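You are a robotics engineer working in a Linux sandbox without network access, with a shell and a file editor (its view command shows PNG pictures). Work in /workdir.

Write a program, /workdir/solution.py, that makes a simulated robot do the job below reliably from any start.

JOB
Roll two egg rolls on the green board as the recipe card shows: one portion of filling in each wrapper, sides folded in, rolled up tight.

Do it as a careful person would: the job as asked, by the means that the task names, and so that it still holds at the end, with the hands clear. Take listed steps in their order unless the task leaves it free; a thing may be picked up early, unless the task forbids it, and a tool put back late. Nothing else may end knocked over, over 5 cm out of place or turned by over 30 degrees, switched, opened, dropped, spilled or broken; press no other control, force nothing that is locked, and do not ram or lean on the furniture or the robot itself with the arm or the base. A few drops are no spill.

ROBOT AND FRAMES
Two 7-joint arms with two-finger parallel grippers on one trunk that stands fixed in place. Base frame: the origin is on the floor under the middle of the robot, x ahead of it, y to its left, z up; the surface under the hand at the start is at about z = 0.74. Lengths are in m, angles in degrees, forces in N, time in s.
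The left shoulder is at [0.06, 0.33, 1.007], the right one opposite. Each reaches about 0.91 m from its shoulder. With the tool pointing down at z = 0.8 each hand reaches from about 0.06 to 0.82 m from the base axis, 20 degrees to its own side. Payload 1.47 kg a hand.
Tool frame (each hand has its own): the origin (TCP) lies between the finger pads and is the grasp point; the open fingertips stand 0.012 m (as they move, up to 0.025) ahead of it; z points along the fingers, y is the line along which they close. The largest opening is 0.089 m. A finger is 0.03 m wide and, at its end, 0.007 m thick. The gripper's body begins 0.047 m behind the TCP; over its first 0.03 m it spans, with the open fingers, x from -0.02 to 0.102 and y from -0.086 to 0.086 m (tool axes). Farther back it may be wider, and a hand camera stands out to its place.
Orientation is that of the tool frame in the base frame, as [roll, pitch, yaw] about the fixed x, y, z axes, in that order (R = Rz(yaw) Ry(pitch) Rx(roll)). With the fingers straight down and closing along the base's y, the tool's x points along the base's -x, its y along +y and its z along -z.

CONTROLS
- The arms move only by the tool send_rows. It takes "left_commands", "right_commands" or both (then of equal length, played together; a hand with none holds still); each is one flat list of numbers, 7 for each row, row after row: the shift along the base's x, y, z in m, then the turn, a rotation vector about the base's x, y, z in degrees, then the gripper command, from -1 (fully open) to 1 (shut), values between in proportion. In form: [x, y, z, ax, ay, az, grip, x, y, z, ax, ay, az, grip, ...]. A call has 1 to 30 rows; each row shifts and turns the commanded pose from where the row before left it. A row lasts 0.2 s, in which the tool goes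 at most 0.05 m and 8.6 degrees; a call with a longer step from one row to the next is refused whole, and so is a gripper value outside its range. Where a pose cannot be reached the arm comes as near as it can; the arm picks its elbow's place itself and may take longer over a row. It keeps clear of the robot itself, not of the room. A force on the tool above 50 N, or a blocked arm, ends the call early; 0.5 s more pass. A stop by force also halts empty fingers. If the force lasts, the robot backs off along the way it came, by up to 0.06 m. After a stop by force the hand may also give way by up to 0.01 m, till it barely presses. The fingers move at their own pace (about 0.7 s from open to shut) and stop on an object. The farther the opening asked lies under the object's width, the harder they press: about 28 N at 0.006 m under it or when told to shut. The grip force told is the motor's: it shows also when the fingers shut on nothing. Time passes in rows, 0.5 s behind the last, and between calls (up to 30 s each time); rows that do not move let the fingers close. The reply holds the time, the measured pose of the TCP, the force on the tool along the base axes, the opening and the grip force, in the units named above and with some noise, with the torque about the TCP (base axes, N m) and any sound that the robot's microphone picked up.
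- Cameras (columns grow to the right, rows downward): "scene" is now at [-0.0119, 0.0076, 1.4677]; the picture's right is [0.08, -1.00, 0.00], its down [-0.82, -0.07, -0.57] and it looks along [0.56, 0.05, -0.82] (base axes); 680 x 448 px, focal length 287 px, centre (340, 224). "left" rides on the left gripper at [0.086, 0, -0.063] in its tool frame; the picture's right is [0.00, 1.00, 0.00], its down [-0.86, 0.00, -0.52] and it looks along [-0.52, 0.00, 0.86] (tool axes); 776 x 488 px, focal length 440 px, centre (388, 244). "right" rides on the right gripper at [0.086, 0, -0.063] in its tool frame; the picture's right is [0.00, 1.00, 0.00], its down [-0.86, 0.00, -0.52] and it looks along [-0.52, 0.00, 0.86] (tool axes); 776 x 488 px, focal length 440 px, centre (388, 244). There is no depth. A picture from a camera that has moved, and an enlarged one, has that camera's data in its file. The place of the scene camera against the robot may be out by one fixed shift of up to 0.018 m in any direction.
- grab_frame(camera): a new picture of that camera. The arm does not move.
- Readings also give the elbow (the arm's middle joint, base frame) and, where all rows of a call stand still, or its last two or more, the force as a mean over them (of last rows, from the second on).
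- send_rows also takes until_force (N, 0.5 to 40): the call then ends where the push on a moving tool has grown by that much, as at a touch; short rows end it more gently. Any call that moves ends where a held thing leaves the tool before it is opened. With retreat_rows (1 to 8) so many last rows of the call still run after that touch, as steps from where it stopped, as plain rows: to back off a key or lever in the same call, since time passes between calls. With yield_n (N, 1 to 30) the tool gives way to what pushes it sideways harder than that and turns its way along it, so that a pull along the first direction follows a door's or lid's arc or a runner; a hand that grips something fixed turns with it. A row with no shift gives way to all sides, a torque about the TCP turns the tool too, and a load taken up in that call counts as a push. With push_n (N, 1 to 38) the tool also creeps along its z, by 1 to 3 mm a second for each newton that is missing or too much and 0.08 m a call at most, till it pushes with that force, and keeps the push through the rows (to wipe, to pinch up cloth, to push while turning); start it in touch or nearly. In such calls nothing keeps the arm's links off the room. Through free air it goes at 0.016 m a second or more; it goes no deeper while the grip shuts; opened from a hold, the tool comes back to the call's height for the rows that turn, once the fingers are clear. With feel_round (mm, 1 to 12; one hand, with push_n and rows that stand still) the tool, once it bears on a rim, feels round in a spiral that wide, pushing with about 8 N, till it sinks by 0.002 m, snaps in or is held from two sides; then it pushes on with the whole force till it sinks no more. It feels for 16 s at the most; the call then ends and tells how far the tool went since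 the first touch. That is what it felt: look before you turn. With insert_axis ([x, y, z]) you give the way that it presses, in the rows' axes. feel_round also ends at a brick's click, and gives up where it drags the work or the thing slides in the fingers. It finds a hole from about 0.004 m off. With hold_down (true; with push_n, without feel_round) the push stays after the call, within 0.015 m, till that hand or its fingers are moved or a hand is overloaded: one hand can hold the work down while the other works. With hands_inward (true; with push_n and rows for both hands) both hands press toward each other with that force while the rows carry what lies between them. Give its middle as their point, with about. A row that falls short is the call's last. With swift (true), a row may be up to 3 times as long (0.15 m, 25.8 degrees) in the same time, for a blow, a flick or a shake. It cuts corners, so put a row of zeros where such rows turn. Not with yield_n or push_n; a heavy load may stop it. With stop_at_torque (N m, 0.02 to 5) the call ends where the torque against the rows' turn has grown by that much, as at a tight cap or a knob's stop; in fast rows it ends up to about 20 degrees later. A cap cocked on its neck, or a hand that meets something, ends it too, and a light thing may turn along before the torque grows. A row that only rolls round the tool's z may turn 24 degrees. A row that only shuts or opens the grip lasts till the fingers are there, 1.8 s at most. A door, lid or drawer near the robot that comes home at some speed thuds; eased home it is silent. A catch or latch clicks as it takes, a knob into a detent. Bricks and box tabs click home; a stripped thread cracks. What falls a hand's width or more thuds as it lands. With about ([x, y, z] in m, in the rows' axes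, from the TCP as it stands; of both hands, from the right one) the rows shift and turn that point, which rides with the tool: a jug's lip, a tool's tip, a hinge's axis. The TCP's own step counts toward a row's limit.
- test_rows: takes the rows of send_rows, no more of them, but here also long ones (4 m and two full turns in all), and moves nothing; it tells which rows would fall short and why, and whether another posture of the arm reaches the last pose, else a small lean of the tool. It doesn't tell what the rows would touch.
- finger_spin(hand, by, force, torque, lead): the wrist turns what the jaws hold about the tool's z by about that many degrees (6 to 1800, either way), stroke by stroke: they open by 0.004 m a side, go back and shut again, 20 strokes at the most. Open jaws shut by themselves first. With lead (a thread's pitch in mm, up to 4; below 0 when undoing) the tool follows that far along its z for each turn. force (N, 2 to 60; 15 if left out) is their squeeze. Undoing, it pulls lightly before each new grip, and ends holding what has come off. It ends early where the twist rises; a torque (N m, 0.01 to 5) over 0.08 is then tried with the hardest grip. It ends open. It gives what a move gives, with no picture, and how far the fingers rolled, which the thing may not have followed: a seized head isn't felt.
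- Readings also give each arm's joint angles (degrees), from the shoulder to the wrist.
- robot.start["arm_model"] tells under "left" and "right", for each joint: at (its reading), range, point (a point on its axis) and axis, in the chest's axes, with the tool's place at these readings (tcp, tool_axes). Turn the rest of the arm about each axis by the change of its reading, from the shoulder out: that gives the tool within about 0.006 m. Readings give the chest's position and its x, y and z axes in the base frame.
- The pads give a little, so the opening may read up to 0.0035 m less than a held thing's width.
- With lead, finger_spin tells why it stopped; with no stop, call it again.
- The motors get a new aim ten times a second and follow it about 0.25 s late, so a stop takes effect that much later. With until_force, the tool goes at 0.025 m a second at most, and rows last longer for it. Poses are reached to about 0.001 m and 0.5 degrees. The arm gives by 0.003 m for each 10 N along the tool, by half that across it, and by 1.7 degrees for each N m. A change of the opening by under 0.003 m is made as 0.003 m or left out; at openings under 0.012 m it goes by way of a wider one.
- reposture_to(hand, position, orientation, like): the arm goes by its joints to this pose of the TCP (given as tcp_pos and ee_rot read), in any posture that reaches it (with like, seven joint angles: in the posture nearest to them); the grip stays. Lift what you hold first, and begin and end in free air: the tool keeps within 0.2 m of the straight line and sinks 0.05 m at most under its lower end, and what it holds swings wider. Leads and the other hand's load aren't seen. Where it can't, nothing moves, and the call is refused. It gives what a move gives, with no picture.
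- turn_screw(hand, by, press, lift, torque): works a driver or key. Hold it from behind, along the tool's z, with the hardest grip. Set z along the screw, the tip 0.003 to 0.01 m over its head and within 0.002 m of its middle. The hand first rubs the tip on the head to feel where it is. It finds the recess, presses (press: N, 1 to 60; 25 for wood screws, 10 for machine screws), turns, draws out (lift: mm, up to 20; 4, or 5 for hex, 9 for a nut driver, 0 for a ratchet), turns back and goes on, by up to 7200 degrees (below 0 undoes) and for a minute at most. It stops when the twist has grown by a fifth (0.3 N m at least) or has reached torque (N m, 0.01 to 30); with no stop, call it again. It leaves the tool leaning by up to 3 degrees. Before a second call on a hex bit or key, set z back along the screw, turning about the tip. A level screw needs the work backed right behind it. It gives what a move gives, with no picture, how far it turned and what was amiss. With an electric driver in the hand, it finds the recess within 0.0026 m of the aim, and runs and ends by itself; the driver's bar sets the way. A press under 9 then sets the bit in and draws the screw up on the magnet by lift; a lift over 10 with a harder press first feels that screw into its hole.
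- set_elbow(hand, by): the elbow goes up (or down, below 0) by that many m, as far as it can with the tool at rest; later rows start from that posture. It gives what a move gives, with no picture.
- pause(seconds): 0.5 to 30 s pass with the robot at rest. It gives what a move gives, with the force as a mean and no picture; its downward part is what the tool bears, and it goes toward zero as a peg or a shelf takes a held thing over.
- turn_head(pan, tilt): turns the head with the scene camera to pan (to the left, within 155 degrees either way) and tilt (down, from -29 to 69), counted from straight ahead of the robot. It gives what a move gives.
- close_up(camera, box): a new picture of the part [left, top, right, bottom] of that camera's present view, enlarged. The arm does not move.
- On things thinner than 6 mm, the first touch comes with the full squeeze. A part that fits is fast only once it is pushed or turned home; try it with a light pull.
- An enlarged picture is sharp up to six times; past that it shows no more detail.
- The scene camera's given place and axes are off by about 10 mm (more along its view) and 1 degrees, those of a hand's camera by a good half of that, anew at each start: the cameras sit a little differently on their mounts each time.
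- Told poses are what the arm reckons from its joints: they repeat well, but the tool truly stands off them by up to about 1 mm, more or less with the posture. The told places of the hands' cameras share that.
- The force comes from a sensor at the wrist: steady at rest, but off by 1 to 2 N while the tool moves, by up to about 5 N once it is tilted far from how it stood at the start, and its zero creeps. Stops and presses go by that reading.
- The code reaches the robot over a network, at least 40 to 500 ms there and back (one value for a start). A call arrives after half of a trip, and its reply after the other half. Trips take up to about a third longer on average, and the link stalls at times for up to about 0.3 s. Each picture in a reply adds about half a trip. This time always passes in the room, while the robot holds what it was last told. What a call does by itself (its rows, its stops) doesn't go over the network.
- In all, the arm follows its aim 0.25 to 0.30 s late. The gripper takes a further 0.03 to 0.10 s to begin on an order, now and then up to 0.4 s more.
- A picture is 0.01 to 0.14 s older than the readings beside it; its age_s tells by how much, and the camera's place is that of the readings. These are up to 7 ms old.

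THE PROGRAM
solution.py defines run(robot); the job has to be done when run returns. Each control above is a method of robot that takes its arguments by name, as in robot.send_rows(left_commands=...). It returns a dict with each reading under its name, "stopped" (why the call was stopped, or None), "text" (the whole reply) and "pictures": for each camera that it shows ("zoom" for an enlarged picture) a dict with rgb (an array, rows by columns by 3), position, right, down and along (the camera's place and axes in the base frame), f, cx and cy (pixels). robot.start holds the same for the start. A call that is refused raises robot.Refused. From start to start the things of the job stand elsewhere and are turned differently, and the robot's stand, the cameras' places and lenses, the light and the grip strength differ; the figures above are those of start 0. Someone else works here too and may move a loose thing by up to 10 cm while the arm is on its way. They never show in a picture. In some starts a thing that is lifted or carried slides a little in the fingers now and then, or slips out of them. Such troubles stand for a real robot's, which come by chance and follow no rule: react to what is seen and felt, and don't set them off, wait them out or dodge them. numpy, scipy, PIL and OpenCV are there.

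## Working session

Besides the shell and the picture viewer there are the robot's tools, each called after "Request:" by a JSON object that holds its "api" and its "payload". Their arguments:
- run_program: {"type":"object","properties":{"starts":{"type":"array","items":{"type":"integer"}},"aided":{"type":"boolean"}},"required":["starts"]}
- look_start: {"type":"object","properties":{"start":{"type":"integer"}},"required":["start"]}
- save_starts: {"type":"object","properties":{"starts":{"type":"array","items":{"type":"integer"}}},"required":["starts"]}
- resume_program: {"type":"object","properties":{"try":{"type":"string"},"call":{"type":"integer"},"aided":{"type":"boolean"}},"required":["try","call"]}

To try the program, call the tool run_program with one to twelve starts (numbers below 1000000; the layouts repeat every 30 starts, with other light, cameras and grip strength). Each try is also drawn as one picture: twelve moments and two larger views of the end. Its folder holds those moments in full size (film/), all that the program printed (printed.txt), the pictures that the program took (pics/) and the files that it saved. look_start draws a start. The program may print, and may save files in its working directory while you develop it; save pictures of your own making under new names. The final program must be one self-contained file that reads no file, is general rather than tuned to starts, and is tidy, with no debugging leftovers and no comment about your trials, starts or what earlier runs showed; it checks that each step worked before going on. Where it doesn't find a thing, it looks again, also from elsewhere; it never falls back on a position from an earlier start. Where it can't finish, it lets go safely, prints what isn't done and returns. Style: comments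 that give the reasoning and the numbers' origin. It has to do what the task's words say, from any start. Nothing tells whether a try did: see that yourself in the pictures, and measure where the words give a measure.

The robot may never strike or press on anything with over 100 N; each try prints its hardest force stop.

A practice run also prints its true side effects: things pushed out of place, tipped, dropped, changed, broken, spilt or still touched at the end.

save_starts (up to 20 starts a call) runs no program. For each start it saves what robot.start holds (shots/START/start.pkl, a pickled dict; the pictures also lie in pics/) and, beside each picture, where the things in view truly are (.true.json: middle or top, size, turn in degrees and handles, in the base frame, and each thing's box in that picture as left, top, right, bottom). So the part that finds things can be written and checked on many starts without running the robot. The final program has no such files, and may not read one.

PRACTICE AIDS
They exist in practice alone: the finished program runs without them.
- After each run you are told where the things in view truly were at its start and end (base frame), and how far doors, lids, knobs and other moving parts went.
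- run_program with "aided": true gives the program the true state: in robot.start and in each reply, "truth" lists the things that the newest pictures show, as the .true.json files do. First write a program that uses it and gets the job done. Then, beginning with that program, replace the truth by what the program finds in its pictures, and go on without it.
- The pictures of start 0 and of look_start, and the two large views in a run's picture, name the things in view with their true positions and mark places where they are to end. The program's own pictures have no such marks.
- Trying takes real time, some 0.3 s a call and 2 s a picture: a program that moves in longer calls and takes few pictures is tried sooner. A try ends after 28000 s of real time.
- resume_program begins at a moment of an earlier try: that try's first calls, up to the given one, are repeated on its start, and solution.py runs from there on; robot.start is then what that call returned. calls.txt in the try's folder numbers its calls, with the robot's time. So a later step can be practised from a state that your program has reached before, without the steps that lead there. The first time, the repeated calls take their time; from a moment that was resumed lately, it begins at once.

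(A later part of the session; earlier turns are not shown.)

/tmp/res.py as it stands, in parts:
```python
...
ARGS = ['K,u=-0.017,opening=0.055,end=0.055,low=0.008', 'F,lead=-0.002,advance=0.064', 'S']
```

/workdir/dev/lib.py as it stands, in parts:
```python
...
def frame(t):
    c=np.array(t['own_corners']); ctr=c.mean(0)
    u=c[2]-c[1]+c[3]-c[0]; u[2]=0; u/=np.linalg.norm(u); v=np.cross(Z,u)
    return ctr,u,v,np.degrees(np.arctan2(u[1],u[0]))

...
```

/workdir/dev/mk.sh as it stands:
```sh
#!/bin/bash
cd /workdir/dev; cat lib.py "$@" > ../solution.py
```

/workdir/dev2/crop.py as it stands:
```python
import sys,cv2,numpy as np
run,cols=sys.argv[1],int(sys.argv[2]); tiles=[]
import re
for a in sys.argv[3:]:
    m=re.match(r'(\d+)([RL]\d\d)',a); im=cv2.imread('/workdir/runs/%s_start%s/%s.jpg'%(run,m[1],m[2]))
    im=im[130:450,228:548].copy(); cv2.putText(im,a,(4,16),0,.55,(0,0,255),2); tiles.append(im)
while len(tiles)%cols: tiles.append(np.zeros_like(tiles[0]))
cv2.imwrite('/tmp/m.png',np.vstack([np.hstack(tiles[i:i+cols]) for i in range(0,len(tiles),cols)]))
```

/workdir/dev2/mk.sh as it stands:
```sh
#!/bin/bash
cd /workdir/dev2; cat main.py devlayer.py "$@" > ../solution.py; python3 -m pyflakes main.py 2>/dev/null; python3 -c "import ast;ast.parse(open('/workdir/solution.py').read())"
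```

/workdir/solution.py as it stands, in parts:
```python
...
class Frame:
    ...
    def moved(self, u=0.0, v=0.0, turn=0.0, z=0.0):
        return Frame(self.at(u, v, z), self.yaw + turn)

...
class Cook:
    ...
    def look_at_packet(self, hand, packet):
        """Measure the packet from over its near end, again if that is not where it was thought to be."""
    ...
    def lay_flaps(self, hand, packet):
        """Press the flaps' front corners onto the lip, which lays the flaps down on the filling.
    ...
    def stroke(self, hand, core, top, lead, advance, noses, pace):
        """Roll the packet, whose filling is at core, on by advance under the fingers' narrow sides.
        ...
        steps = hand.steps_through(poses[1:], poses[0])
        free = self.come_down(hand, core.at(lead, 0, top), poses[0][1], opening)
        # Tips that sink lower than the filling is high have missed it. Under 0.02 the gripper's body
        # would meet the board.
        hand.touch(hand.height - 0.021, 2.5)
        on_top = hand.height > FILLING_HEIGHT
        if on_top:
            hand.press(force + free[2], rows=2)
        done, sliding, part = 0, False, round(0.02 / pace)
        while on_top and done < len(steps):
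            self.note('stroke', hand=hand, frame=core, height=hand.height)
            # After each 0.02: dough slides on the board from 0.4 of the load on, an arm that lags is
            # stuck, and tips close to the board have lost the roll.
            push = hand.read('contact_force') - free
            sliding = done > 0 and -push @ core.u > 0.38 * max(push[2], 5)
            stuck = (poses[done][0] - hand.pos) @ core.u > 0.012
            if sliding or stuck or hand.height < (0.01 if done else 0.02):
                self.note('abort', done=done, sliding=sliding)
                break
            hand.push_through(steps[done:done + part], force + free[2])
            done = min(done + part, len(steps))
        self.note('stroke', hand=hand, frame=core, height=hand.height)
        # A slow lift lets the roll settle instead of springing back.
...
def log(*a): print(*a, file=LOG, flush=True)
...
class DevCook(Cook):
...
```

```bash
cd /workdir/dev2; awk '/^filling #22/,/^sheet #49/' ../runs/089_start224/log.txt | cut -c1-170; echo; for r in 074 085 088 089; do for d in ../runs/${r}_*; do echo -n "$(basename $d): "; awk '/^filling/{e=$4" "$5" y"$7} /^grip/{printf "%s/%s ", $4,$6} /^sheet/{printf "| "}' $d/log.txt; echo; done; done
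```

```text
filling #22 err [-0.0014, 0.0001] yawerr -1.7 tilt 0
   .23 t=54.8 r n=3 - p=[0.5481, -0.1691, 0.8054] F=[-0.2, 0.0, 0.2] w=0.048 g=0.1  
   .24 t=58.9 r n=17 U p=[0.5481, -0.1694, 0.7707] F=[-0.3, -0.1, 0.1] w=0.048 g=0.0  
   .25 t=60.2 r n=2 - p=[0.5481, -0.1695, 0.7708] F=[-0.2, -0.1, 0.2] w=0.036 g=0.0  
   .26 t=61.5 r n=3 - p=[0.5481, -0.1695, 0.7708] F=[-0.4, -0.3, 0.3] w=0.0273 g=4.5  
grip #26 w 0.0273 g 4.5
   .27 t=62.3 r n=2 - p=[0.5481, -0.1695, 0.7709] F=[-0.2, -0.2, 0.0] w=0.0276 g=1.5 stopped in row 2 (right hand): the held thing left the tool; 
   .28 t=66.4 r n=17 - p=[0.356, 0.0849, 0.8125] F=[-0.1, -0.3, -0.3] w=0.0273 g=0.7  
   .29 t=70.5 r n=17 U p=[0.3559, 0.0854, 0.7802] F=[0.1, -0.2, -0.4] w=0.0273 g=0.7  
   .30 t=72.4 r n=3 - p=[0.3557, 0.0854, 0.7801] F=[0.1, -0.3, 0.0] w=0.045 g=0.0  
   .31 t=74.0 r n=4 - p=[0.356, 0.0849, 0.8402] F=[0.2, 0.0, 0.2] w=0.045 g=0.1  
   .32 t=79.2 r n=22 - p=[0.2691, -0.5294, 1.0204] F=[0.0, -0.1, 0.2] w=0.0887 g=0.0  
   .33 t=82.7 l n=14 - p=[0.3558, 0.0855, 0.8635] F=[0.4, -0.4, 0.0] w=0.0887 g=0.0  
filling #34 err [-0.0002, -0.0024] yawerr -0.2 tilt 0
   .35 t=84.4 l n=3 - p=[0.3565, 0.0886, 0.8141] F=[0.0, -0.1, -0.3] w=0.0484 g=0.1  
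   .36 t=88.5 l n=17 U p=[0.3561, 0.0887, 0.7789] F=[0.0, -0.4, 0.0] w=0.0484 g=0.0  
   .37 t=89.9 l n=2 - p=[0.356, 0.0885, 0.7795] F=[0.1, -0.2, -0.2] w=0.0363 g=0.1  
   .38 t=91.2 l n=3 - p=[0.3558, 0.0884, 0.7796] F=[-0.1, -0.3, 0.4] w=0.0248 g=16.1  
grip #38 w 0.0248 g 16.1
   .39 t=91.9 l n=2 - p=[0.3571, 0.089, 0.7798] F=[0.1, 0.0, -0.2] w=0.0273 g=0.1 stopped in row 2 (left hand): the held thing left the tool;  
   .40 t=93.4 l n=3 - p=[0.3569, 0.0889, 0.7799] F=[-0.1, -0.1, -0.1] w=0.026 g=0.0  
grip #40 w 0.026 g 0.0
   .41 t=94.9 l n=3 - p=[0.3568, 0.0889, 0.78] F=[0.0, 0.0, 0.2] w=0.0223 g=17.8  
grip #41 w 0.0223 g 17.8
   .42 t=95.6 l n=2 - p=[0.3568, 0.0889, 0.78] F=[0.1, -0.1, -0.3] w=0.0248 g=0.1 stopped in row 1 (left hand): the held thing left the tool;  
   .43 t=97.1 l n=3 - p=[0.3568, 0.0889, 0.78] F=[0.2, -0.1, -0.2] w=0.0248 g=1.2  
grip #43 w 0.0248 g 1.2
   .44 t=100.8 l n=14 - p=[0.3413, 0.3363, 0.8128] F=[0.2, 0.2, -0.5] w=0.0245 g=0.4  
   .45 t=105.0 l n=17 U p=[0.3417, 0.3362, 0.7801] F=[-0.1, -0.1, -0.6] w=0.0245 g=0.4  
   .46 t=106.5 l n=3 - p=[0.3418, 0.3362, 0.7802] F=[-0.2, -0.1, -0.2] w=0.0453 g=0.1  
   .47 t=108.0 l n=4 - p=[0.3415, 0.3364, 0.8406] F=[-0.1, 0.1, -0.7] w=0.0453 g=0.1  
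   .48 t=112.1 l n=17 - p=[0.4172, 0.3368, 0.9779] F=[0.1, -0.2, -0.1] w=0.0887 g=0.0  
sheet #49 miss 0.0005 z 0.7520 err [-0.0001, -0.0004]

074_start151: | 0.0272/1.0 0.0276/0.9 | | 0.0272/0.8 | | 
074_start153: | 0.0269/1.0 0.0271/0.8 | 0.0259/10.7 0.0259/1.0 | | 0.0259/2.4 | 0.0269/1.2 | | 
074_start154: | 0.0271/0.6 0.0264/1.0 0.0271/1.1 | | 0.0269/1.2 | | 
074_start155: | 0.0272/1.1 0.0272/0.5 0.0264/0.6 0.0228/18.1 0.0253/0.5 0.0243/1.0 0.0268/0.0 0.026/0.0 0.0253/0.3 0.0249/1.3 | | 0.0272/0.8 | | 
074_start157: | 0.0269/0.7 | | 0.0265/2.3 | | 
074_start158: | 0.0262/1.6 | | 0.0273/0.7 | | 
074_start159: | 0.0272/1.1 0.026/1.3 | | 0.0267/0.9 | | 
074_start160: | 0.0271/1.4 | | 0.0271/0.8 | | 
074_start161: | 0.0265/1.8 | | 0.0265/2.5 | | 
074_start162: | 0.0268/0.6 0.0264/2.0 | | 0.0272/0.7 | 0.0272/0.9 | 0.0272/0.7 | 0.0268/0.7 | 0.0272/0.1 0.0264/0.5 0.0256/6.9 | | 
074_start163: | 0.0273/1.2 | | 0.0269/1.5 | | 
074_start164: | 0.0272/1.6 0.0267/7.7 | | 0.0267/1.1 | | 
085_start180: | 0.0269/0.9 0.0254/16.5 | 0.0273/0.0 0.0261/0.8 | | 0.0273/1.0 | | 
085_start181: | 0.0267/1.3 0.0273/1.4 | | 0.0261/9.9 0.0264/1.2 | | 
085_start182: | 0.0273/1.4 | | 0.0265/5.0 0.0269/1.2 | | 
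085_start183: | 0.0273/1.1 0.0273/1.4 | | 0.0276/0.9 | | 
085_start184: | 0.0267/1.0 0.0271/0.7 | | 0.0271/1.2 | | 
085_start185: 
085_start186: | 0.0265/7.8 0.0269/1.2 | | 0.0269/0.3 0.026/1.0 | | 
085_start188: | 0.0273/1.5 | | 0.0273/1.4 | | 
085_start189: | 0.0272/0.7 0.0272/6.4 | | 0.0272/1.0 | | 
085_start190: | 0.0272/1.2 | | 0.0269/1.3 | | 
085_start191: | 0.0276/1.2 | 0.0272/0.6 0.026/6.4 | | 0.0272/1.1 | | 
085_start192: | 0.0272/0.7 | | 0.0272/1.3 | | 
088_start210: | 0.0265/1.7 0.0273/1.1 | | 0.0265/2.2 | | 
088_start211: | 0.0273/0.8 0.0273/1.2 | | 0.0273/1.3 | | 
088_start212: | 0.0264/1.9 0.0267/1.8 | 0.0273/1.5 | | 0.026/2.0 | | 
088_start213: | 0.0267/1.0 0.0261/6.1 | | 0.0271/1.2 | | 
088_start214: | 0.0269/1.3 0.0271/1.0 | | 0.0271/6.5 | | 
088_start215: | 0.0268/0.5 0.0264/1.1 0.0268/1.8 | | 0.0255/6.6 | | 
088_start216: | 0.0273/1.5 0.0264/1.4 | | 0.0273/1.3 | | 
088_start218: | 0.0272/0.6 0.0264/1.9 | | 0.0272/0.8 | | 
088_start219: | 0.0259/0.7 0.0259/1.7 | | 0.0266/1.0 | | 
088_start220: | 0.026/1.3 | | 0.0269/1.7 | | 
088_start221: | 0.0272/1.3 | | 0.0269/0.9 | | 
088_start222: | 0.0274/0.9 | | 0.0274/0.9 | | 
089_start159: | 0.0272/0.6 0.0265/1.5 0.0272/0.9 | | 0.0267/1.0 | | 
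089_start182: | 0.0273/1.5 0.0265/5.3 0.0269/1.4 | | 0.0273/1.2 | | 
089_start185: | 0.0273/0.9 0.0261/1.6 | | 0.024/18.7 0.0261/0.8 | | 
089_start193: | 0.0276/0.8 | | 0.0276/6.0 | | 
089_start194: | 0.0252/16.1 0.0269/0.6 0.0259/2.1 0.0269/1.2 | | 0.0273/1.7 | | 
089_start212: | 0.0264/1.8 0.0273/1.1 | | 0.0267/0.9 | | 
089_start223: | 0.0276/1.5 | | 0.0248/18.6 0.0264/0.8 | | 
089_start224: | 0.0273/4.5 0.0248/16.1 0.026/0.0 0.0223/17.8 0.0248/1.2 | | 0.0267/0.8 | 0.0273/0.8 | | 
089_start240: | 0.0264/2.0 0.0264/2.2 | | 0.0264/2.2 | | 
089_start241: | 0.0274/1.2 0.0263/2.1 | | 0.0266/0.6 0.0263/2.4 | | 
089_start242: | 0.0271/1.1 0.0257/6.1 | | 0.0271/0.5 0.0269/1.0 | | 
089_start243: | 0.0263/2.3 0.0274/1.0 | | 0.0259/1.8 | | 
```

```bash
cd /workdir/dev2; grep -v '^   \.' ../runs/089_start223/log.txt | awk '/R04/,/== L/' | grep -v -E '^(free|seam)' | cut -c1-200; python3 crop.py 089 4 223R04 223R05 223R06 223R07 223R10 223R12 223R14 223R15 159L03 159L04 159L05 159L06 159L07 159L08 212L04 212L05
```

```text
packet #118 R04 at [-0.067, -0.166] yaw 9.8 L 0.149 W 0.116 tail -0.001 | core [0.025, -0.002] skew 0 tilt 178 | far [0.149, -0.001] top 0.034 open 0.37 ears [[0.031, 0.042, 0.007], [0.024, -0.036, 0.
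stroke #123 tcp -0.014 z 0.0283 F 1.8 1.2 10.2 contact 0.009 (0.023) side 0.005
stroke #124 tcp 0.023 z 0.0276 F -1.9 2.6 15.0 contact 0.013 (-0.011) side 0.007
stroke #125 tcp 0.063 z 0.0270 F 1.0 -0.7 7.4 contact 0.045 (-0.019) side 0.009
stroke #126 tcp 0.100 z 0.0183 F -3.5 1.4 12.4 contact 0.054 (-0.046) side 0.005
stroke #127 tcp 0.119 z 0.0196 F -4.5 1.3 14.7 contact 0.065 (-0.053) side 0.004
packet #131 R05 at [-0.006, -0.167] yaw 10.6 L 0.090 W 0.122 tail -0.000 | core [0.024, -0.002] skew -1 tilt 7 | far [0.09, 0.0] top 0.036 open 0.23 ears [[-0.02, 0.042, 0.017], [-0.017, -0.032, 0.021
stroke #136 tcp -0.018 z 0.0316 F 0.1 0.9 8.7 contact 0.006 (0.024) side 0.010
stroke #137 tcp 0.018 z 0.0311 F -5.6 1.0 14.0 contact 0.017 (-0.001) side 0.006
abort #137 done=4 sliding=True
stroke #137 tcp 0.018 z 0.0311 F -5.6 1.0 14.0 contact 0.017 (-0.001) side 0.006
packet #141 R06 at [-0.003, -0.166] yaw 11.5 L 0.088 W 0.122 tail -0.001 | core [0.024, -0.002] skew -1 tilt 13 | far [0.088, -0.001] top 0.037 open 0.22 ears [[-0.019, 0.041, 0.016], [-0.018, -0.033,
stroke #146 tcp -0.017 z 0.0318 F 1.9 0.6 7.9 contact -0.006 (0.010) side 0.003
stroke #147 tcp 0.018 z 0.0299 F -3.9 0.3 12.9 contact 0.005 (-0.013) side 0.002
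stroke #148 tcp 0.057 z 0.0286 F -3.7 -0.6 11.6 contact 0.033 (-0.025) side -0.008
stroke #149 tcp 0.096 z 0.0200 F -4.2 -0.2 11.3 contact 0.041 (-0.054) side 0.003
stroke #150 tcp 0.115 z 0.0195 F -5.3 -0.3 14.0 contact 0.063 (-0.052) side 0.004
packet #154 R07 at [0.061, -0.17] yaw 15.8 L 0.082 W 0.124 tail -0.000 | core [0.025, -0.002] skew 0 tilt 24 | far [0.084, -0.001] top 0.037 open 0.21 ears [[-0.021, 0.041, 0.017], [-0.018, -0.032, 0.
lane #154 left near [-0.002, -0.17] turn 0 strain 0.000
packet #165 R08 at [-0.003, -0.172] yaw 11.9 L 0.082 W 0.122 tail -0.001 | core [0.024, -0.002] skew 1 tilt 29 | far [0.082, -0.003] top 0.037 open 0.21 ears [[-0.019, 0.041, 0.018], [-0.017, -0.032, 
stroke #170 tcp -0.018 z 0.0325 F -0.0 1.3 10.0 contact -0.008 (0.010) side 0.004
stroke #171 tcp 0.017 z 0.0294 F -4.7 0.5 12.1 contact 0.013 (-0.004) side -0.002
abort #171 done=4 sliding=True
stroke #171 tcp 0.017 z 0.0294 F -4.7 0.5 12.1 contact 0.013 (-0.004) side -0.002
packet #175 R09 at [-0.001, -0.172] yaw 12.8 L 0.082 W 0.123 tail -0.002 | core [0.025, -0.003] skew 0 tilt 31 | far [0.081, -0.004] top 0.037 open 0.2 ears [[-0.02, 0.04, 0.018], [-0.018, -0.032, 0.0
stroke #180 tcp -0.018 z 0.0324 F 0.9 0.8 8.2 contact 0.002 (0.020) side -0.002
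stroke #181 tcp 0.016 z 0.0286 F -4.6 0.5 11.8 contact 0.014 (-0.002) side 0.000
abort #181 done=4 sliding=True
stroke #181 tcp 0.016 z 0.0286 F -4.6 0.5 11.8 contact 0.014 (-0.002) side 0.000
packet #185 R10 at [0.003, -0.172] yaw 12.8 L 0.081 W 0.123 tail -0.002 | core [0.026, -0.002] skew 1 tilt 32 | far [0.081, -0.003] top 0.037 open 0.2 ears [[-0.021, 0.039, 0.02], [-0.019, -0.033, 0.0
stroke #190 tcp -0.017 z 0.0316 F 1.5 1.3 8.3 contact -0.010 (0.006) side 0.001
stroke #191 tcp 0.017 z 0.0272 F -4.1 0.3 10.6 contact -0.001 (-0.018) side -0.001
abort #191 done=4 sliding=True
stroke #191 tcp 0.017 z 0.0272 F -4.1 0.3 10.6 contact -0.001 (-0.018) side -0.001
packet #195 R11 at [0.007, -0.173] yaw 13.9 L 0.080 W 0.123 tail -0.002 | core [0.025, -0.002] skew 0 tilt 33 | far [0.08, -0.004] top 0.037 open 0.2 ears [[-0.02, 0.039, 0.021], [-0.018, -0.033, 0.02
stroke #200 tcp -0.016 z 0.0315 F 1.3 1.3 7.8 contact -0.003 (0.014) side -0.004
stroke #201 tcp 0.019 z 0.0265 F -3.4 0.6 9.7 contact 0.001 (-0.018) side -0.003
stroke #202 tcp 0.059 z 0.0210 F -1.0 0.0 3.4 contact 0.021 (-0.039) side -0.020
stroke #203 tcp 0.097 z 0.0183 F -4.5 0.5 12.4 contact 0.058 (-0.039) side -0.005
packet #207 R12 at [0.072, -0.168] yaw 9.8 L 0.072 W 0.124 tail -0.004 | core [0.023, -0.003] skew 1 tilt 37 | far [0.074, -0.004] top 0.037 open 0.18 ears [[-0.019, 0.039, 0.022], [-0.016, -0.031, 0.
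lane #207 left near [0.008, -0.17] turn 0 strain 0.000
packet #218 R13 at [0.004, -0.17] yaw 9.8 L 0.072 W 0.123 tail -0.003 | core [0.022, -0.002] skew 0 tilt 37 | far [0.073, -0.004] top 0.038 open 0.18 ears [[-0.018, 0.04, 0.022], [-0.016, -0.031, 0.02
stroke #223 tcp -0.016 z 0.0320 F 2.3 1.7 7.2 contact -0.000 (0.016) side 0.009
stroke #224 tcp 0.018 z 0.0288 F -4.2 1.1 13.0 contact 0.003 (-0.015) side 0.004
stroke #225 tcp 0.056 z 0.0209 F -2.7 0.3 6.3 contact 0.013 (-0.043) side 0.003
abort #225 done=8 sliding=True
stroke #225 tcp 0.056 z 0.0209 F -2.7 0.3 6.3 contact 0.013 (-0.043) side 0.003
packet #228 R14 at [0.022, -0.17] yaw 9.8 L 0.073 W 0.124 tail -0.003 | core [0.022, -0.003] skew -1 tilt 49 | far [0.073, -0.006] top 0.039 open 0.18 ears [[-0.018, 0.039, 0.023], [-0.016, -0.031, 0.
stroke #233 tcp -0.017 z 0.0340 F 1.7 0.9 7.6 contact -0.002 (0.014) side 0.001
stroke #234 tcp 0.018 z 0.0302 F -4.1 2.4 14.6 contact 0.007 (-0.011) side 0.004
stroke #235 tcp 0.058 z 0.0280 F -0.3 -1.0 9.1 contact 0.035 (-0.023) side 0.006
stroke #236 tcp 0.087 z 0.0248 F 0.3 -0.6 11.1 contact 0.039 (-0.048) side -0.001
packet #240 R15 at [0.074, -0.173] yaw 8.6 L 0.054 W 0.122 tail -0.000 | core [0.024, -0.0] skew -1 tilt 89 | far [0.022, -0.002] top 0.042 open 0.13 ears [[0.019, 0.039, 0.023], [0.019, -0.029, 0.019
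== L
```

View /tmp/m.png

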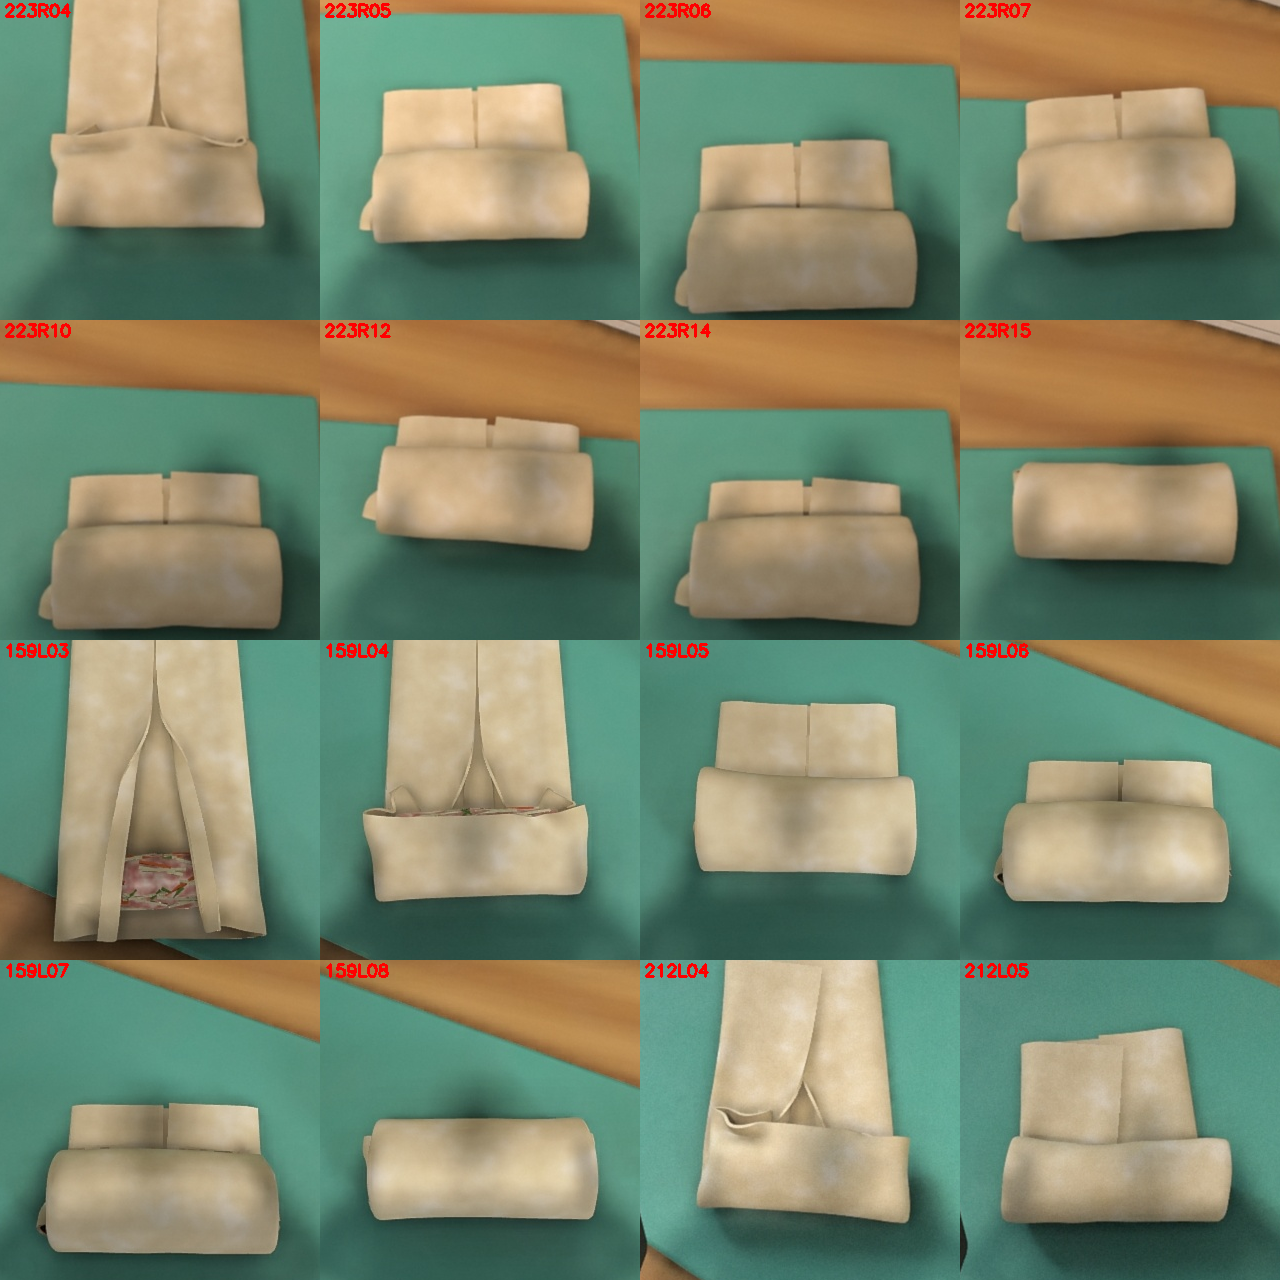

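View /workdir/runs/089_start159/film.png

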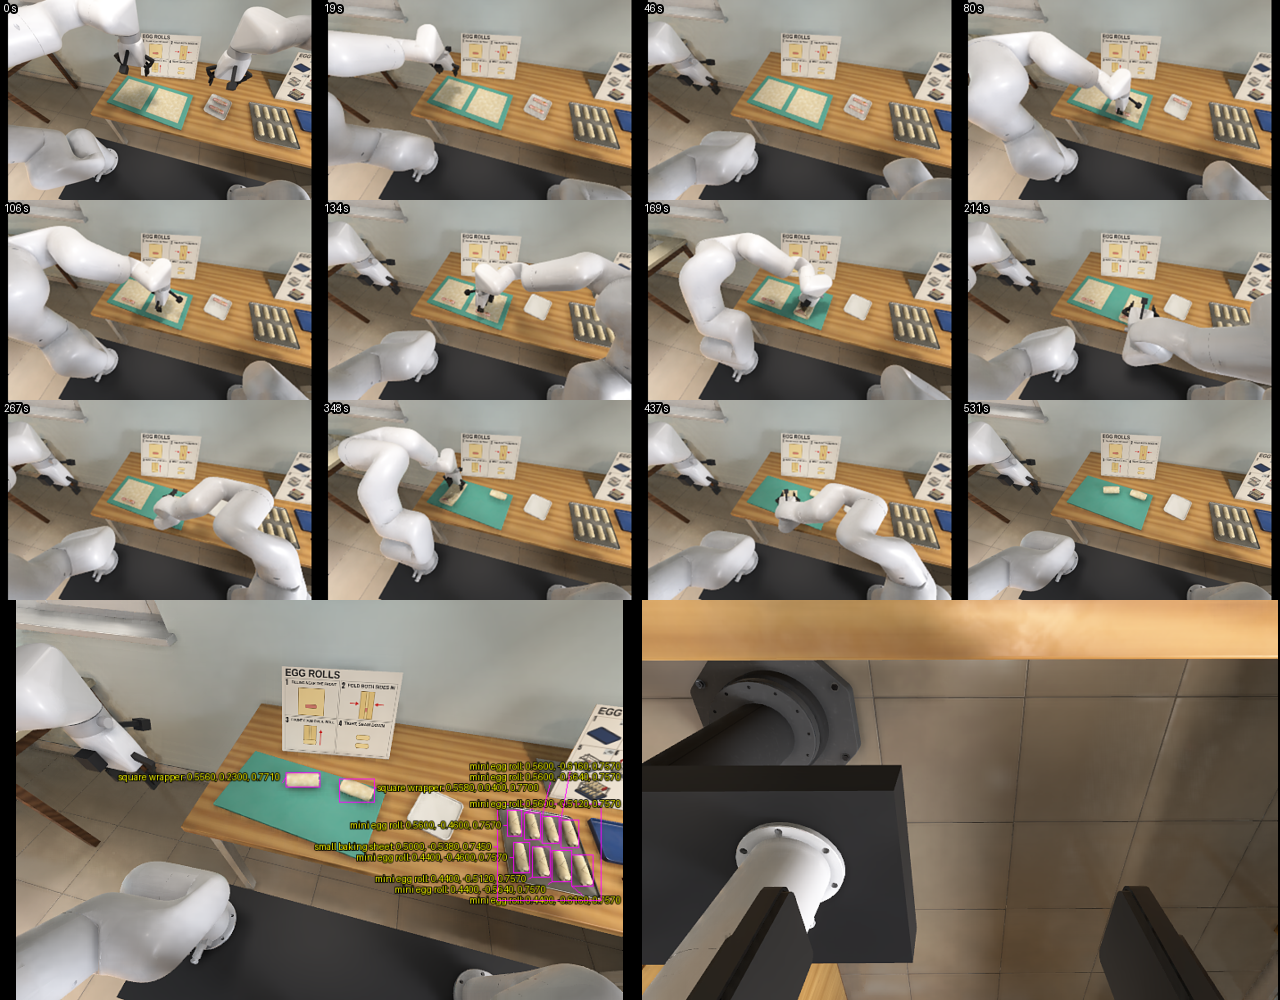

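```bash
cd /workdir/dev2; cat x_grip.py; cat > e6.py <<'E'
DevCook.check_board = lambda s, v: None
def experiment(s, h, p):
    s.watch = True
    for a in ARGS:
        k, *v = a.split(','); log('PARAMS', a)
        kw = {x.split('=')[0]: float(x.split('=')[1]) for x in v}
        if k == 'K':
            p = s.lay_flaps(h, p); continue
        f = p.frame.moved(u=p.core + kw.pop('bias', 0))
        d = dict(F=dict(top=0.036, lead=-0.002, advance=0.065, n0=8, n1=15, pace=0.002),
                 S=dict(top=0.048, lead=0, advance=0.069, n0=12, n1=14, pace=0.0025),
                 T=dict(top=0.048, lead=-0.002, advance=np.clip(p.length - p.core + 0.001, 0.01, 0.069), n0=10, n1=14, pace=0.005))[k]
        d.update(kw); d['noses'] = d.pop('n0'), d.pop('n1')
        rolled, _ = s.stroke(h, f, **d)
        p.frame, p.length = p.frame.moved(u=rolled / 2), p.length - rolled / 2
        p = s.look_at_packet(h, p)
DevCook.clear = lambda s: None
E
python3 r.py 089 223 R05 e6.py T,n0=22,n1=13,lead=0.006; sed -i 's/round(0.02 \/ pace)/round(0.01 \/ pace)/; s/> 0.38 \* max/> 0.58 * max/' ../solution.py; grep -n "pace)" ../solution.py; sed -n 128,134p ../runs/089_start223/calls.txt
```

```text
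class X(DevCook):
    def work(s):
        s.find_board(); hand = s.hands[1]; s.calibrate(hand, 0)
        # in air
        rng = np.random.default_rng(1)
        def go(w, rows=1):
            hand.send([(np.zeros(3), np.zeros(3), w)] * rows)
            return '%.4f/%.1f' % (hand.read('width'), hand.read('grasp_force'))
        filling = s.loose_filling([])
        level = s.filling_level(filling.origin)
        above = np.r_[filling.origin[:2], level + 0.11]
        hand.travel(above, s.grip_angles(hand, filling))
        middle = Frame(np.r_[above[:2], level + FILLING[2] / 2], filling.yaw)
        filling = min(Plan(hand.look(), middle, (0.16, 0.16)).fillings(), key=lambda f: np.linalg.norm(f.origin - middle.origin))
        angles = s.grip_angles(hand, filling)
        hand.move(tcp_for(filling.at(z=0.025), angles, 0.048), angles, 0.048)
        hand.touch(hand.tip[2] - level - 0.004, 1.5)
        def steps(ws):
            hand.send([(np.zeros(3), np.zeros(3), w) for w in ws]); return '%.4f/%.1f' % (hand.read('width'), hand.read('grasp_force'))
        log('GRIP stepwise', [(go(.0357), steps([.0326, .0295, .0264]))[1] for _ in range(16)])
        log('GRIP ramp', [(go(.0357), steps(np.linspace(.0357, .0264, 10)))[1] for _ in range(8)])
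        log('GRIP direct', [(go(.0357), steps([.0264]))[1] for _ in range(12)])
        go(.045); hand.move(hand.pos + .06 * UP)
COOK = X
try 089_start223 call 131
1028:    def stroke(self, hand, core, top, lead, advance, noses, pace):
1050:        poses = [pose(rolled) for rolled in np.linspace(0, advance, int(advance / pace) + 2)]
1059:        done, sliding, part = 0, False, round(0.01 / pace)
128 308.8 s send_rows
129 310.5 s send_rows
130 313.4 s send_rows
131 313.9 s grab_frame
132 316.4 s send_rows
133 318.1 s send_rows
134 319.9 s send_rows
```

Request:
{"api": "resume_program", "payload": {"try": "089_start223", "call": 131, "aided": true}}

```text
start 223: the program ran to its end; ended at 349 s after 25 calls; force stops 0; side effects: none; picture: runs/090_start223/film.png
truly, at the start (base frame, m): square wrapper middle [0.377, 0.298, 0.753], its own corners [[0.253, 0.386, 0.753], [0.29, 0.174, 0.753], [0.501, 0.211, 0.753], [0.465, 0.422, 0.753]], 100% lying open; square wrapper middle [0.42, 0.052, 0.753], its own corners [[0.296, 0.139, 0.753], [0.332, -0.072, 0.753], [0.544, -0.036, 0.753], [0.507, 0.176, 0.753]], 100% lying open; pork filling portion middle [0.419, -0.268, 0.756], turned -100.0 degrees; pork filling portion middle [0.488, -0.28, 0.756], turned -100.0 degrees; green rolling board middle [0.399, 0.175, 0.746], turned -80.0 degrees; recipe card middle [0.705, 0.061, 0.873], turned -90.0 degrees; square filling dish middle [0.454, -0.274, 0.746], turned -100.0 degrees
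truly, at the end (base frame, m): square wrapper middle [0.377, 0.298, 0.753], its own corners [[0.253, 0.386, 0.753], [0.29, 0.174, 0.753], [0.501, 0.211, 0.753], [0.465, 0.422, 0.753]], 100% lying open; square wrapper middle [0.5, 0.025, 0.766], its own corners [[0.468, 0.061, 0.773], [0.482, -0.012, 0.776], [0.553, 0.032, 0.755], [0.551, 0.036, 0.755]], 21% lying open; pork filling portion middle [0.299, 0.286, 0.765], turned -82.0 degrees; green rolling board middle [0.399, 0.175, 0.746], turned -80.0 degrees; mini egg roll middle [0.34, -0.51, 0.757], turned 0.0 degrees; mini egg roll middle [0.34, -0.562, 0.757], turned 0.0 degrees; mini egg roll middle [0.34, -0.614, 0.757], turned 0.0 degrees; mini egg roll middle [0.34, -0.666, 0.757], turned 0.0 degrees; small baking sheet middle [0.4, -0.588, 0.745], turned -90.0 degrees; recipe card middle [0.771, 0.048, 0.873], turned -99.0 degrees; mini egg roll middle [0.46, -0.51, 0.757], turned 0.0 degrees; mini egg roll middle [0.46, -0.562, 0.757], turned 0.0 degrees; square filling dish middle [0.454, -0.274, 0.746], turned -100.0 degrees; mini egg roll middle [0.46, -0.614, 0.757], turned 0.0 degrees; mini egg roll middle [0.46, -0.666, 0.757], turned 0.0 degrees; rack leg middle [0.33, -0.8, 0.783], turned -90.0 degrees
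```

```bash
cd /workdir/dev2; grep -v '^   \.' ../runs/090_start223/log.txt | cut -c1-200; grep -h GRIP ../runs/*/log.txt | cut -c1-260
```

```text
== R
packet #1 R01 at [0.062, 0.0] yaw 10.1 L 0.091 W 0.122 tail -0.000 | core [0.024, -0.002] skew -0 tilt 7 | far [0.091, 0.001] top 0.036 open 0.23 ears [[-0.02, 0.042, 0.017], [-0.017, -0.033, 0.021]]
PARAMS T,n0=22,n1=13,lead=0.006
free #3 left q [58.0, 19.0, 2.0, 135.0, -98.0, 63.0, 152.0] E [0.13, 0.21, 1.27]
stroke #7 tcp -0.005 z 0.0305 F 2.0 0.3 8.4 contact 0.010 (0.015) side 0.004 | core 0.001 z 0.016 tilt 3 skew -0 far 0.066
stroke #9 tcp 0.012 z 0.0279 F 0.2 1.9 12.4 contact 0.011 (-0.001) side 0.012 | core 0.009 z 0.016 tilt 27 skew -0 far 0.066
stroke #11 tcp 0.029 z 0.0257 F -3.5 0.4 11.3 contact 0.020 (-0.009) side 0.004 | core 0.015 z 0.018 tilt 41 skew -0 far 0.067
stroke #13 tcp 0.048 z 0.0186 F 0.3 -0.2 -0.3 contact 0.059 (0.011) side 0.018 | core 0.004 z 0.017 tilt 10 skew -0 far 0.067
stroke #15 tcp 0.069 z 0.0154 F -1.6 2.1 14.4 contact 0.015 (-0.054) side 0.004 | core 0.013 z 0.016 tilt 21 skew -0 far 0.067
stroke #17 tcp 0.084 z 0.0153 F -4.6 1.1 15.1 contact 0.017 (-0.067) side 0.003 | core 0.016 z 0.017 tilt 30 skew -1 far 0.068
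stroke #19 tcp 0.102 z 0.0167 F -6.1 0.4 16.1 contact 0.032 (-0.070) side 0.002 | core 0.034 z 0.017 tilt 30 skew -1 far 0.085
stroke #21 tcp 0.122 z 0.0186 F -6.5 1.2 16.7 contact 0.052 (-0.070) side 0.003 | core 0.054 z 0.017 tilt 29 skew -1 far 0.105
packet #25 R02 at [0.112, 0.003] yaw 10.1 L 0.083 W 0.123 tail -0.001 | core [0.024, -0.002] skew -2 tilt 4 | far [0.084, -0.002] top 0.037 open 0.21 ears [[-0.018, 0.042, 0.021], [-0.017, -0.033, 0.0
GRIP 0.03 0.0344/0.1 0.0304/0.3 0.0304/0.1 0.0304/0.5
GRIP 0.029 0.0344/0.0 0.0292/0.0 0.0292/0.1 0.0292/0.0
GRIP 0.0285 0.0344/0.0 0.0284/0.8 0.0284/0.4 0.0284/0.1
GRIP 0.028 0.0344/0.1 0.0288/0.7 0.0288/0.5 0.0288/0.1
GRIP 0.0275 0.0336/0.0 0.0280/0.8 0.0280/0.8 0.0280/0.1
GRIP 0.027 0.0336/0.1 0.0272/0.8 0.0272/1.0 0.0272/1.2
GRIP 0.027 0.0340/0.0 0.0272/0.3 0.0272/0.6 0.0272/1.2
GRIP 0.0265 0.0344/0.0 0.0268/0.8 0.0268/0.3 0.0268/0.4
GRIP 0.0265 0.0336/0.0 0.0272/0.7 0.0264/0.1 0.0268/0.5
GRIP 0.026 0.0336/0.0 0.0260/0.6 0.0260/0.4 0.0260/0.5
GRIP 0.026 0.0336/0.1 0.0260/0.7 0.0260/0.1 0.0260/0.6
GRIP 0.026 0.0340/0.0 0.0260/0.3 0.0260/0.4 0.0260/0.2
GRIP 0.027 0.0340/0.1 0.0272/0.0 0.0272/0.2 0.0272/0.0
GRIP 0.028 0.0340/0.0 0.0280/0.0 0.0280/0.1 0.0280/0.0
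GRIP 0.029 0.0340/0.2 0.0292/0.0 0.0292/0.1 0.0292/0.1
GRIP 0.03 0.0340/0.1 0.0301/0.1 0.0301/0.0 0.0301/0.5
GRIP 0.029 0.0340/0.1 0.0288/0.6 0.0288/0.2 0.0288/0.4
GRIP 0.0285 0.0337/0.0 0.0288/0.0 0.0288/0.2 0.0288/0.1
GRIP 0.028 0.0337/0.1 0.0275/0.1 0.0275/0.6 0.0275/0.8
GRIP 0.0275 0.0337/0.0 0.0275/0.1 0.0275/0.1 0.0275/0.0
GRIP 0.027 0.0337/0.0 0.0268/0.1 0.0268/0.1 0.0268/0.1
GRIP 0.027 0.0337/0.0 0.0268/0.0 0.0268/0.0 0.0268/0.0
GRIP 0.0265 0.0337/0.0 0.0265/0.0 0.0268/0.1 0.0268/0.1
GRIP 0.0265 0.0337/0.1 0.0265/0.1 0.0265/0.0 0.0265/0.0
GRIP 0.026 0.0337/0.0 0.0256/0.0 0.0256/0.0 0.0256/0.1
GRIP 0.026 0.0337/0.0 0.0256/0.0 0.0256/0.1 0.0256/0.1
GRIP 0.026 0.0337/0.1 0.0256/0.1 0.0256/0.0 0.0256/0.1
GRIP 0.027 0.0337/0.1 0.0265/0.1 0.0265/0.0 0.0265/0.0
GRIP 0.028 0.0337/0.0 0.0275/0.1 0.0275/0.2 0.0275/0.0
GRIP 0.029 0.0337/0.0 0.0284/0.1 0.0284/0.1 0.0284/0.1
GRIP 0.03 0.0337/0.2 0.0295/0.3 0.0295/0.0 0.0295/0.4
GRIP 0.029 0.0337/0.1 0.0288/0.0 0.0288/0.1 0.0288/1.0
GRIP 0.0285 0.0337/0.1 0.0288/0.2 0.0288/0.7 0.0288/0.3
GRIP 0.028 0.0337/0.0 0.0281/0.9 0.0281/0.4 0.0281/0.8
GRIP 0.0275 0.0340/0.0 0.0236/13.0 0.0275/0.1 0.0281/0.0
GRIP 0.027 0.0340/0.1 0.0272/0.6 0.0272/0.6 0.0272/0.2
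GRIP 0.027 0.0340/0.1 0.0275/0.2 0.0275/0.7 0.0275/0.9
GRIP 0.0265 0.0344/0.1 0.0268/0.6 0.0268/0.2 0.0268/0.3
GRIP 0.0265 0.0337/0.1 0.0268/0.1 0.0272/0.4 0.0272/0.7
GRIP 0.026 0.0340/0.1 0.0239/17.4 0.0268/0.8 0.0268/0.3
GRIP 0.026 0.0337/0.0 0.0265/0.4 0.0265/1.5 0.0265/0.9
GRIP 0.026 0.0340/0.0 0.0265/0.1 0.0268/0.5 0.0268/0.3
GRIP 0.027 0.0337/0.0 0.0268/0.3 0.0268/0.1 0.0268/0.3
GRIP 0.028 0.0337/0.1 0.0275/0.1 0.0275/0.1 0.0275/0.0
GRIP 0.029 0.0337/0.1 0.0288/0.1 0.0288/0.0 0.0288/0.1
GRIP stepwise ['0.0260/2.1', '0.0268/1.0', '0.0260/2.1', '0.0264/1.6', '0.0260/2.2', '0.0268/1.4', '0.0268/1.4', '0.0268/1.0', '0.0268/1.1', '0.0268/1.2', '0.0260/1.9', '0.0268/1.2', '0.0260/1.9', '0.0260/2.2', '0.0268/1.5', '0.0260/1.8']
GRIP ramp ['0.0256/1.5', '0.0256/1.4', '0.0260/1.2', '0.0264/1.0', '0.0268/0.0', '0.0268/0.1', '0.0268/0.1', '0.0268/0.0']
GRIP direct ['0.0268/0.0', '0.0268/0.1', '0.0268/0.1', '0.0268/0.1', '0.0268/0.0', '0.0268/0.0', '0.0268/0.0', '0.0268/0.0', '0.0268/0.1', '0.0268/0.0', '0.0268/0.2', '0.0268/0.1']
GRIP stepwise ['0.0261/2.4', '0.0269/1.4', '0.0269/1.5', '0.0269/1.8', '0.0261/1.5', '0.0269/1.3', '0.0261/2.2', '0.0269/1.5', '0.0265/2.5', '0.0269/1.5', '0.0261/2.6', '0.0261/2.6', '0.0269/1.8', '0.0261/1.3', '0.0265/1.9', '0.0261/2.2']
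GRIP ramp ['0.0265/1.9', '0.0265/1.9', '0.0261/2.5', '0.0261/2.6', '0.0261/1.9', '0.0273/2.5', '0.0269/1.6', '0.0261/2.4']
GRIP direct ['0.0261/2.3', '0.0261/1.9', '0.0265/2.0', '0.0261/1.6', '0.0261/1.5', '0.0265/1.3', '0.0261/2.1', '0.0265/1.9', '0.0269/0.0', '0.0265/0.9', '0.0269/0.2', '0.0269/0.3']
GRIP stepwise ['0.0265/2.5', '0.0265/2.2', '0.0268/0.9', '0.0268/1.7', '0.0268/1.3', '0.0268/1.5', '0.0272/1.7', '0.0265/2.0', '0.0265/2.2', '0.0259/2.1', '0.0268/1.4', '0.0265/2.0', '0.0268/1.2', '0.0265/2.4', '0.0268/1.5', '0.0259/5.7']
GRIP ramp ['0.0265/1.9', '0.0268/0.9', '0.0268/0.2', '0.0252/16.0', '0.0265/0.0', '0.0268/0.3', '0.0265/0.6', '0.0272/0.4']
GRIP direct ['0.0268/0.5', '0.0268/0.7', '0.0268/0.4', '0.0265/0.6', '0.0265/0.8', '0.0268/0.4', '0.0268/0.3', '0.0268/0.2', '0.0265/1.2', '0.0265/0.5', '0.0268/0.3', '0.0268/0.5']
```

```bash
cd /workdir/dev2; cat > q.sh <<'E'
#!/bin/bash
python3 r.py "$@"; sed -i 's/round(0.02 \/ pace)/round(0.01 \/ pace)/; s/> 0.38 \* max/> 0.58 * max/; s/opening, force = 0.065, 12/opening, force = OF/' ../solution.py
E
chmod +x q.sh; sed -i "s/^        d.update(kw); /        global OF; OF = kw.pop('o', 0.065), kw.pop('f', 12)\n        d.update(kw); /" e6.py; ./q.sh 089 223 R05 e6.py T,n0=13,n1=14,lead=0.003,pace=0.0025
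```

```text
try 089_start223 call 131
```

Request:
{"api": "resume_program", "payload": {"try": "089_start223", "call": 131, "aided": true}}

```text
start 223: the program ran to its end; ended at 352 s after 25 calls; force stops 0; side effects: none; picture: runs/091_start223/film.png
truly, at the start (base frame, m): square wrapper middle [0.377, 0.298, 0.753], its own corners [[0.253, 0.386, 0.753], [0.29, 0.174, 0.753], [0.501, 0.211, 0.753], [0.465, 0.422, 0.753]], 100% lying open; square wrapper middle [0.42, 0.052, 0.753], its own corners [[0.296, 0.139, 0.753], [0.332, -0.072, 0.753], [0.544, -0.036, 0.753], [0.507, 0.176, 0.753]], 100% lying open; pork filling portion middle [0.419, -0.268, 0.756], turned -100.0 degrees; pork filling portion middle [0.488, -0.28, 0.756], turned -100.0 degrees; green rolling board middle [0.399, 0.175, 0.746], turned -80.0 degrees; recipe card middle [0.705, 0.061, 0.873], turned -90.0 degrees; square filling dish middle [0.454, -0.274, 0.746], turned -100.0 degrees
truly, at the end (base frame, m): square wrapper middle [0.377, 0.298, 0.753], its own corners [[0.253, 0.386, 0.753], [0.29, 0.174, 0.753], [0.501, 0.211, 0.753], [0.465, 0.422, 0.753]], 100% lying open; square wrapper middle [0.493, 0.023, 0.767], its own corners [[0.459, 0.059, 0.773], [0.475, -0.014, 0.773], [0.545, 0.031, 0.755], [0.542, 0.036, 0.755]], 21% lying open; pork filling portion middle [0.299, 0.286, 0.765], turned -82.0 degrees; green rolling board middle [0.399, 0.175, 0.746], turned -80.0 degrees; mini egg roll middle [0.34, -0.51, 0.757], turned 0.0 degrees; mini egg roll middle [0.34, -0.562, 0.757], turned 0.0 degrees; mini egg roll middle [0.34, -0.614, 0.757], turned 0.0 degrees; mini egg roll middle [0.34, -0.666, 0.757], turned 0.0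 degrees; small baking sheet middle [0.4, -0.588, 0.745], turned -90.0 degrees; recipe card middle [0.771, 0.048, 0.873], turned -99.0 degrees; mini egg roll middle [0.46, -0.51, 0.757], turned 0.0 degrees; mini egg roll middle [0.46, -0.562, 0.757], turned 0.0 degrees; square filling dish middle [0.454, -0.274, 0.746], turned -100.0 degrees; mini egg roll middle [0.46, -0.614, 0.757], turned 0.0 degrees; mini egg roll middle [0.46, -0.666, 0.757], turned 0.0 degrees; rack leg middle [0.33, -0.8, 0.783], turned -90.0 degrees
```

```bash
cd /workdir/dev2; grep -v '^   \.' ../runs/091_start223/log.txt | cut -c1-170
```

```text
== R
packet #1 R01 at [0.063, 0.0] yaw 11.3 L 0.089 W 0.122 tail 0.000 | far [0.091, -0.001] top 0.036 open 0.23
PARAMS T,n0=13,n1=14,lead=0.003,pace=0.0025
free #3 left q [62.0, 25.0, 4.0, 134.0, -98.0, 74.0, 158.0] E [0.14, 0.18, 1.25]
stroke #7 tcp -0.010 z 0.0312 F 1.3 1.1 9.5 contact 0.011 (0.022) side 0.006 far 0.066
stroke #9 tcp 0.008 z 0.0302 F -1.0 1.0 12.8 contact 0.015 (0.007) side 0.010 far 0.066
stroke #11 tcp 0.025 z 0.0291 F -4.2 -0.2 11.8 contact 0.020 (-0.005) side -0.001 far 0.067
stroke #13 tcp 0.044 z 0.0292 F -4.3 -0.8 11.2 contact 0.030 (-0.014) side -0.000 far 0.068
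stroke #15 tcp 0.066 z 0.0217 F -0.5 -0.2 0.8 contact 0.068 (0.002) side -0.010 far 0.068
stroke #17 tcp 0.085 z 0.0187 F -3.1 0.1 9.5 contact 0.023 (-0.061) side -0.002
stroke #19 tcp 0.103 z 0.0177 F -4.6 -0.7 11.7 contact 0.036 (-0.068) side -0.002
stroke #21 tcp 0.118 z 0.0176 F -5.1 -0.3 12.5 contact 0.052 (-0.066) side -0.002
packet #25 R02 at [0.105, 0.002] yaw 11.3 L 0.083 W 0.124 tail -0.001 | far [0.082, -0.002] top 0.037 open 0.21
```

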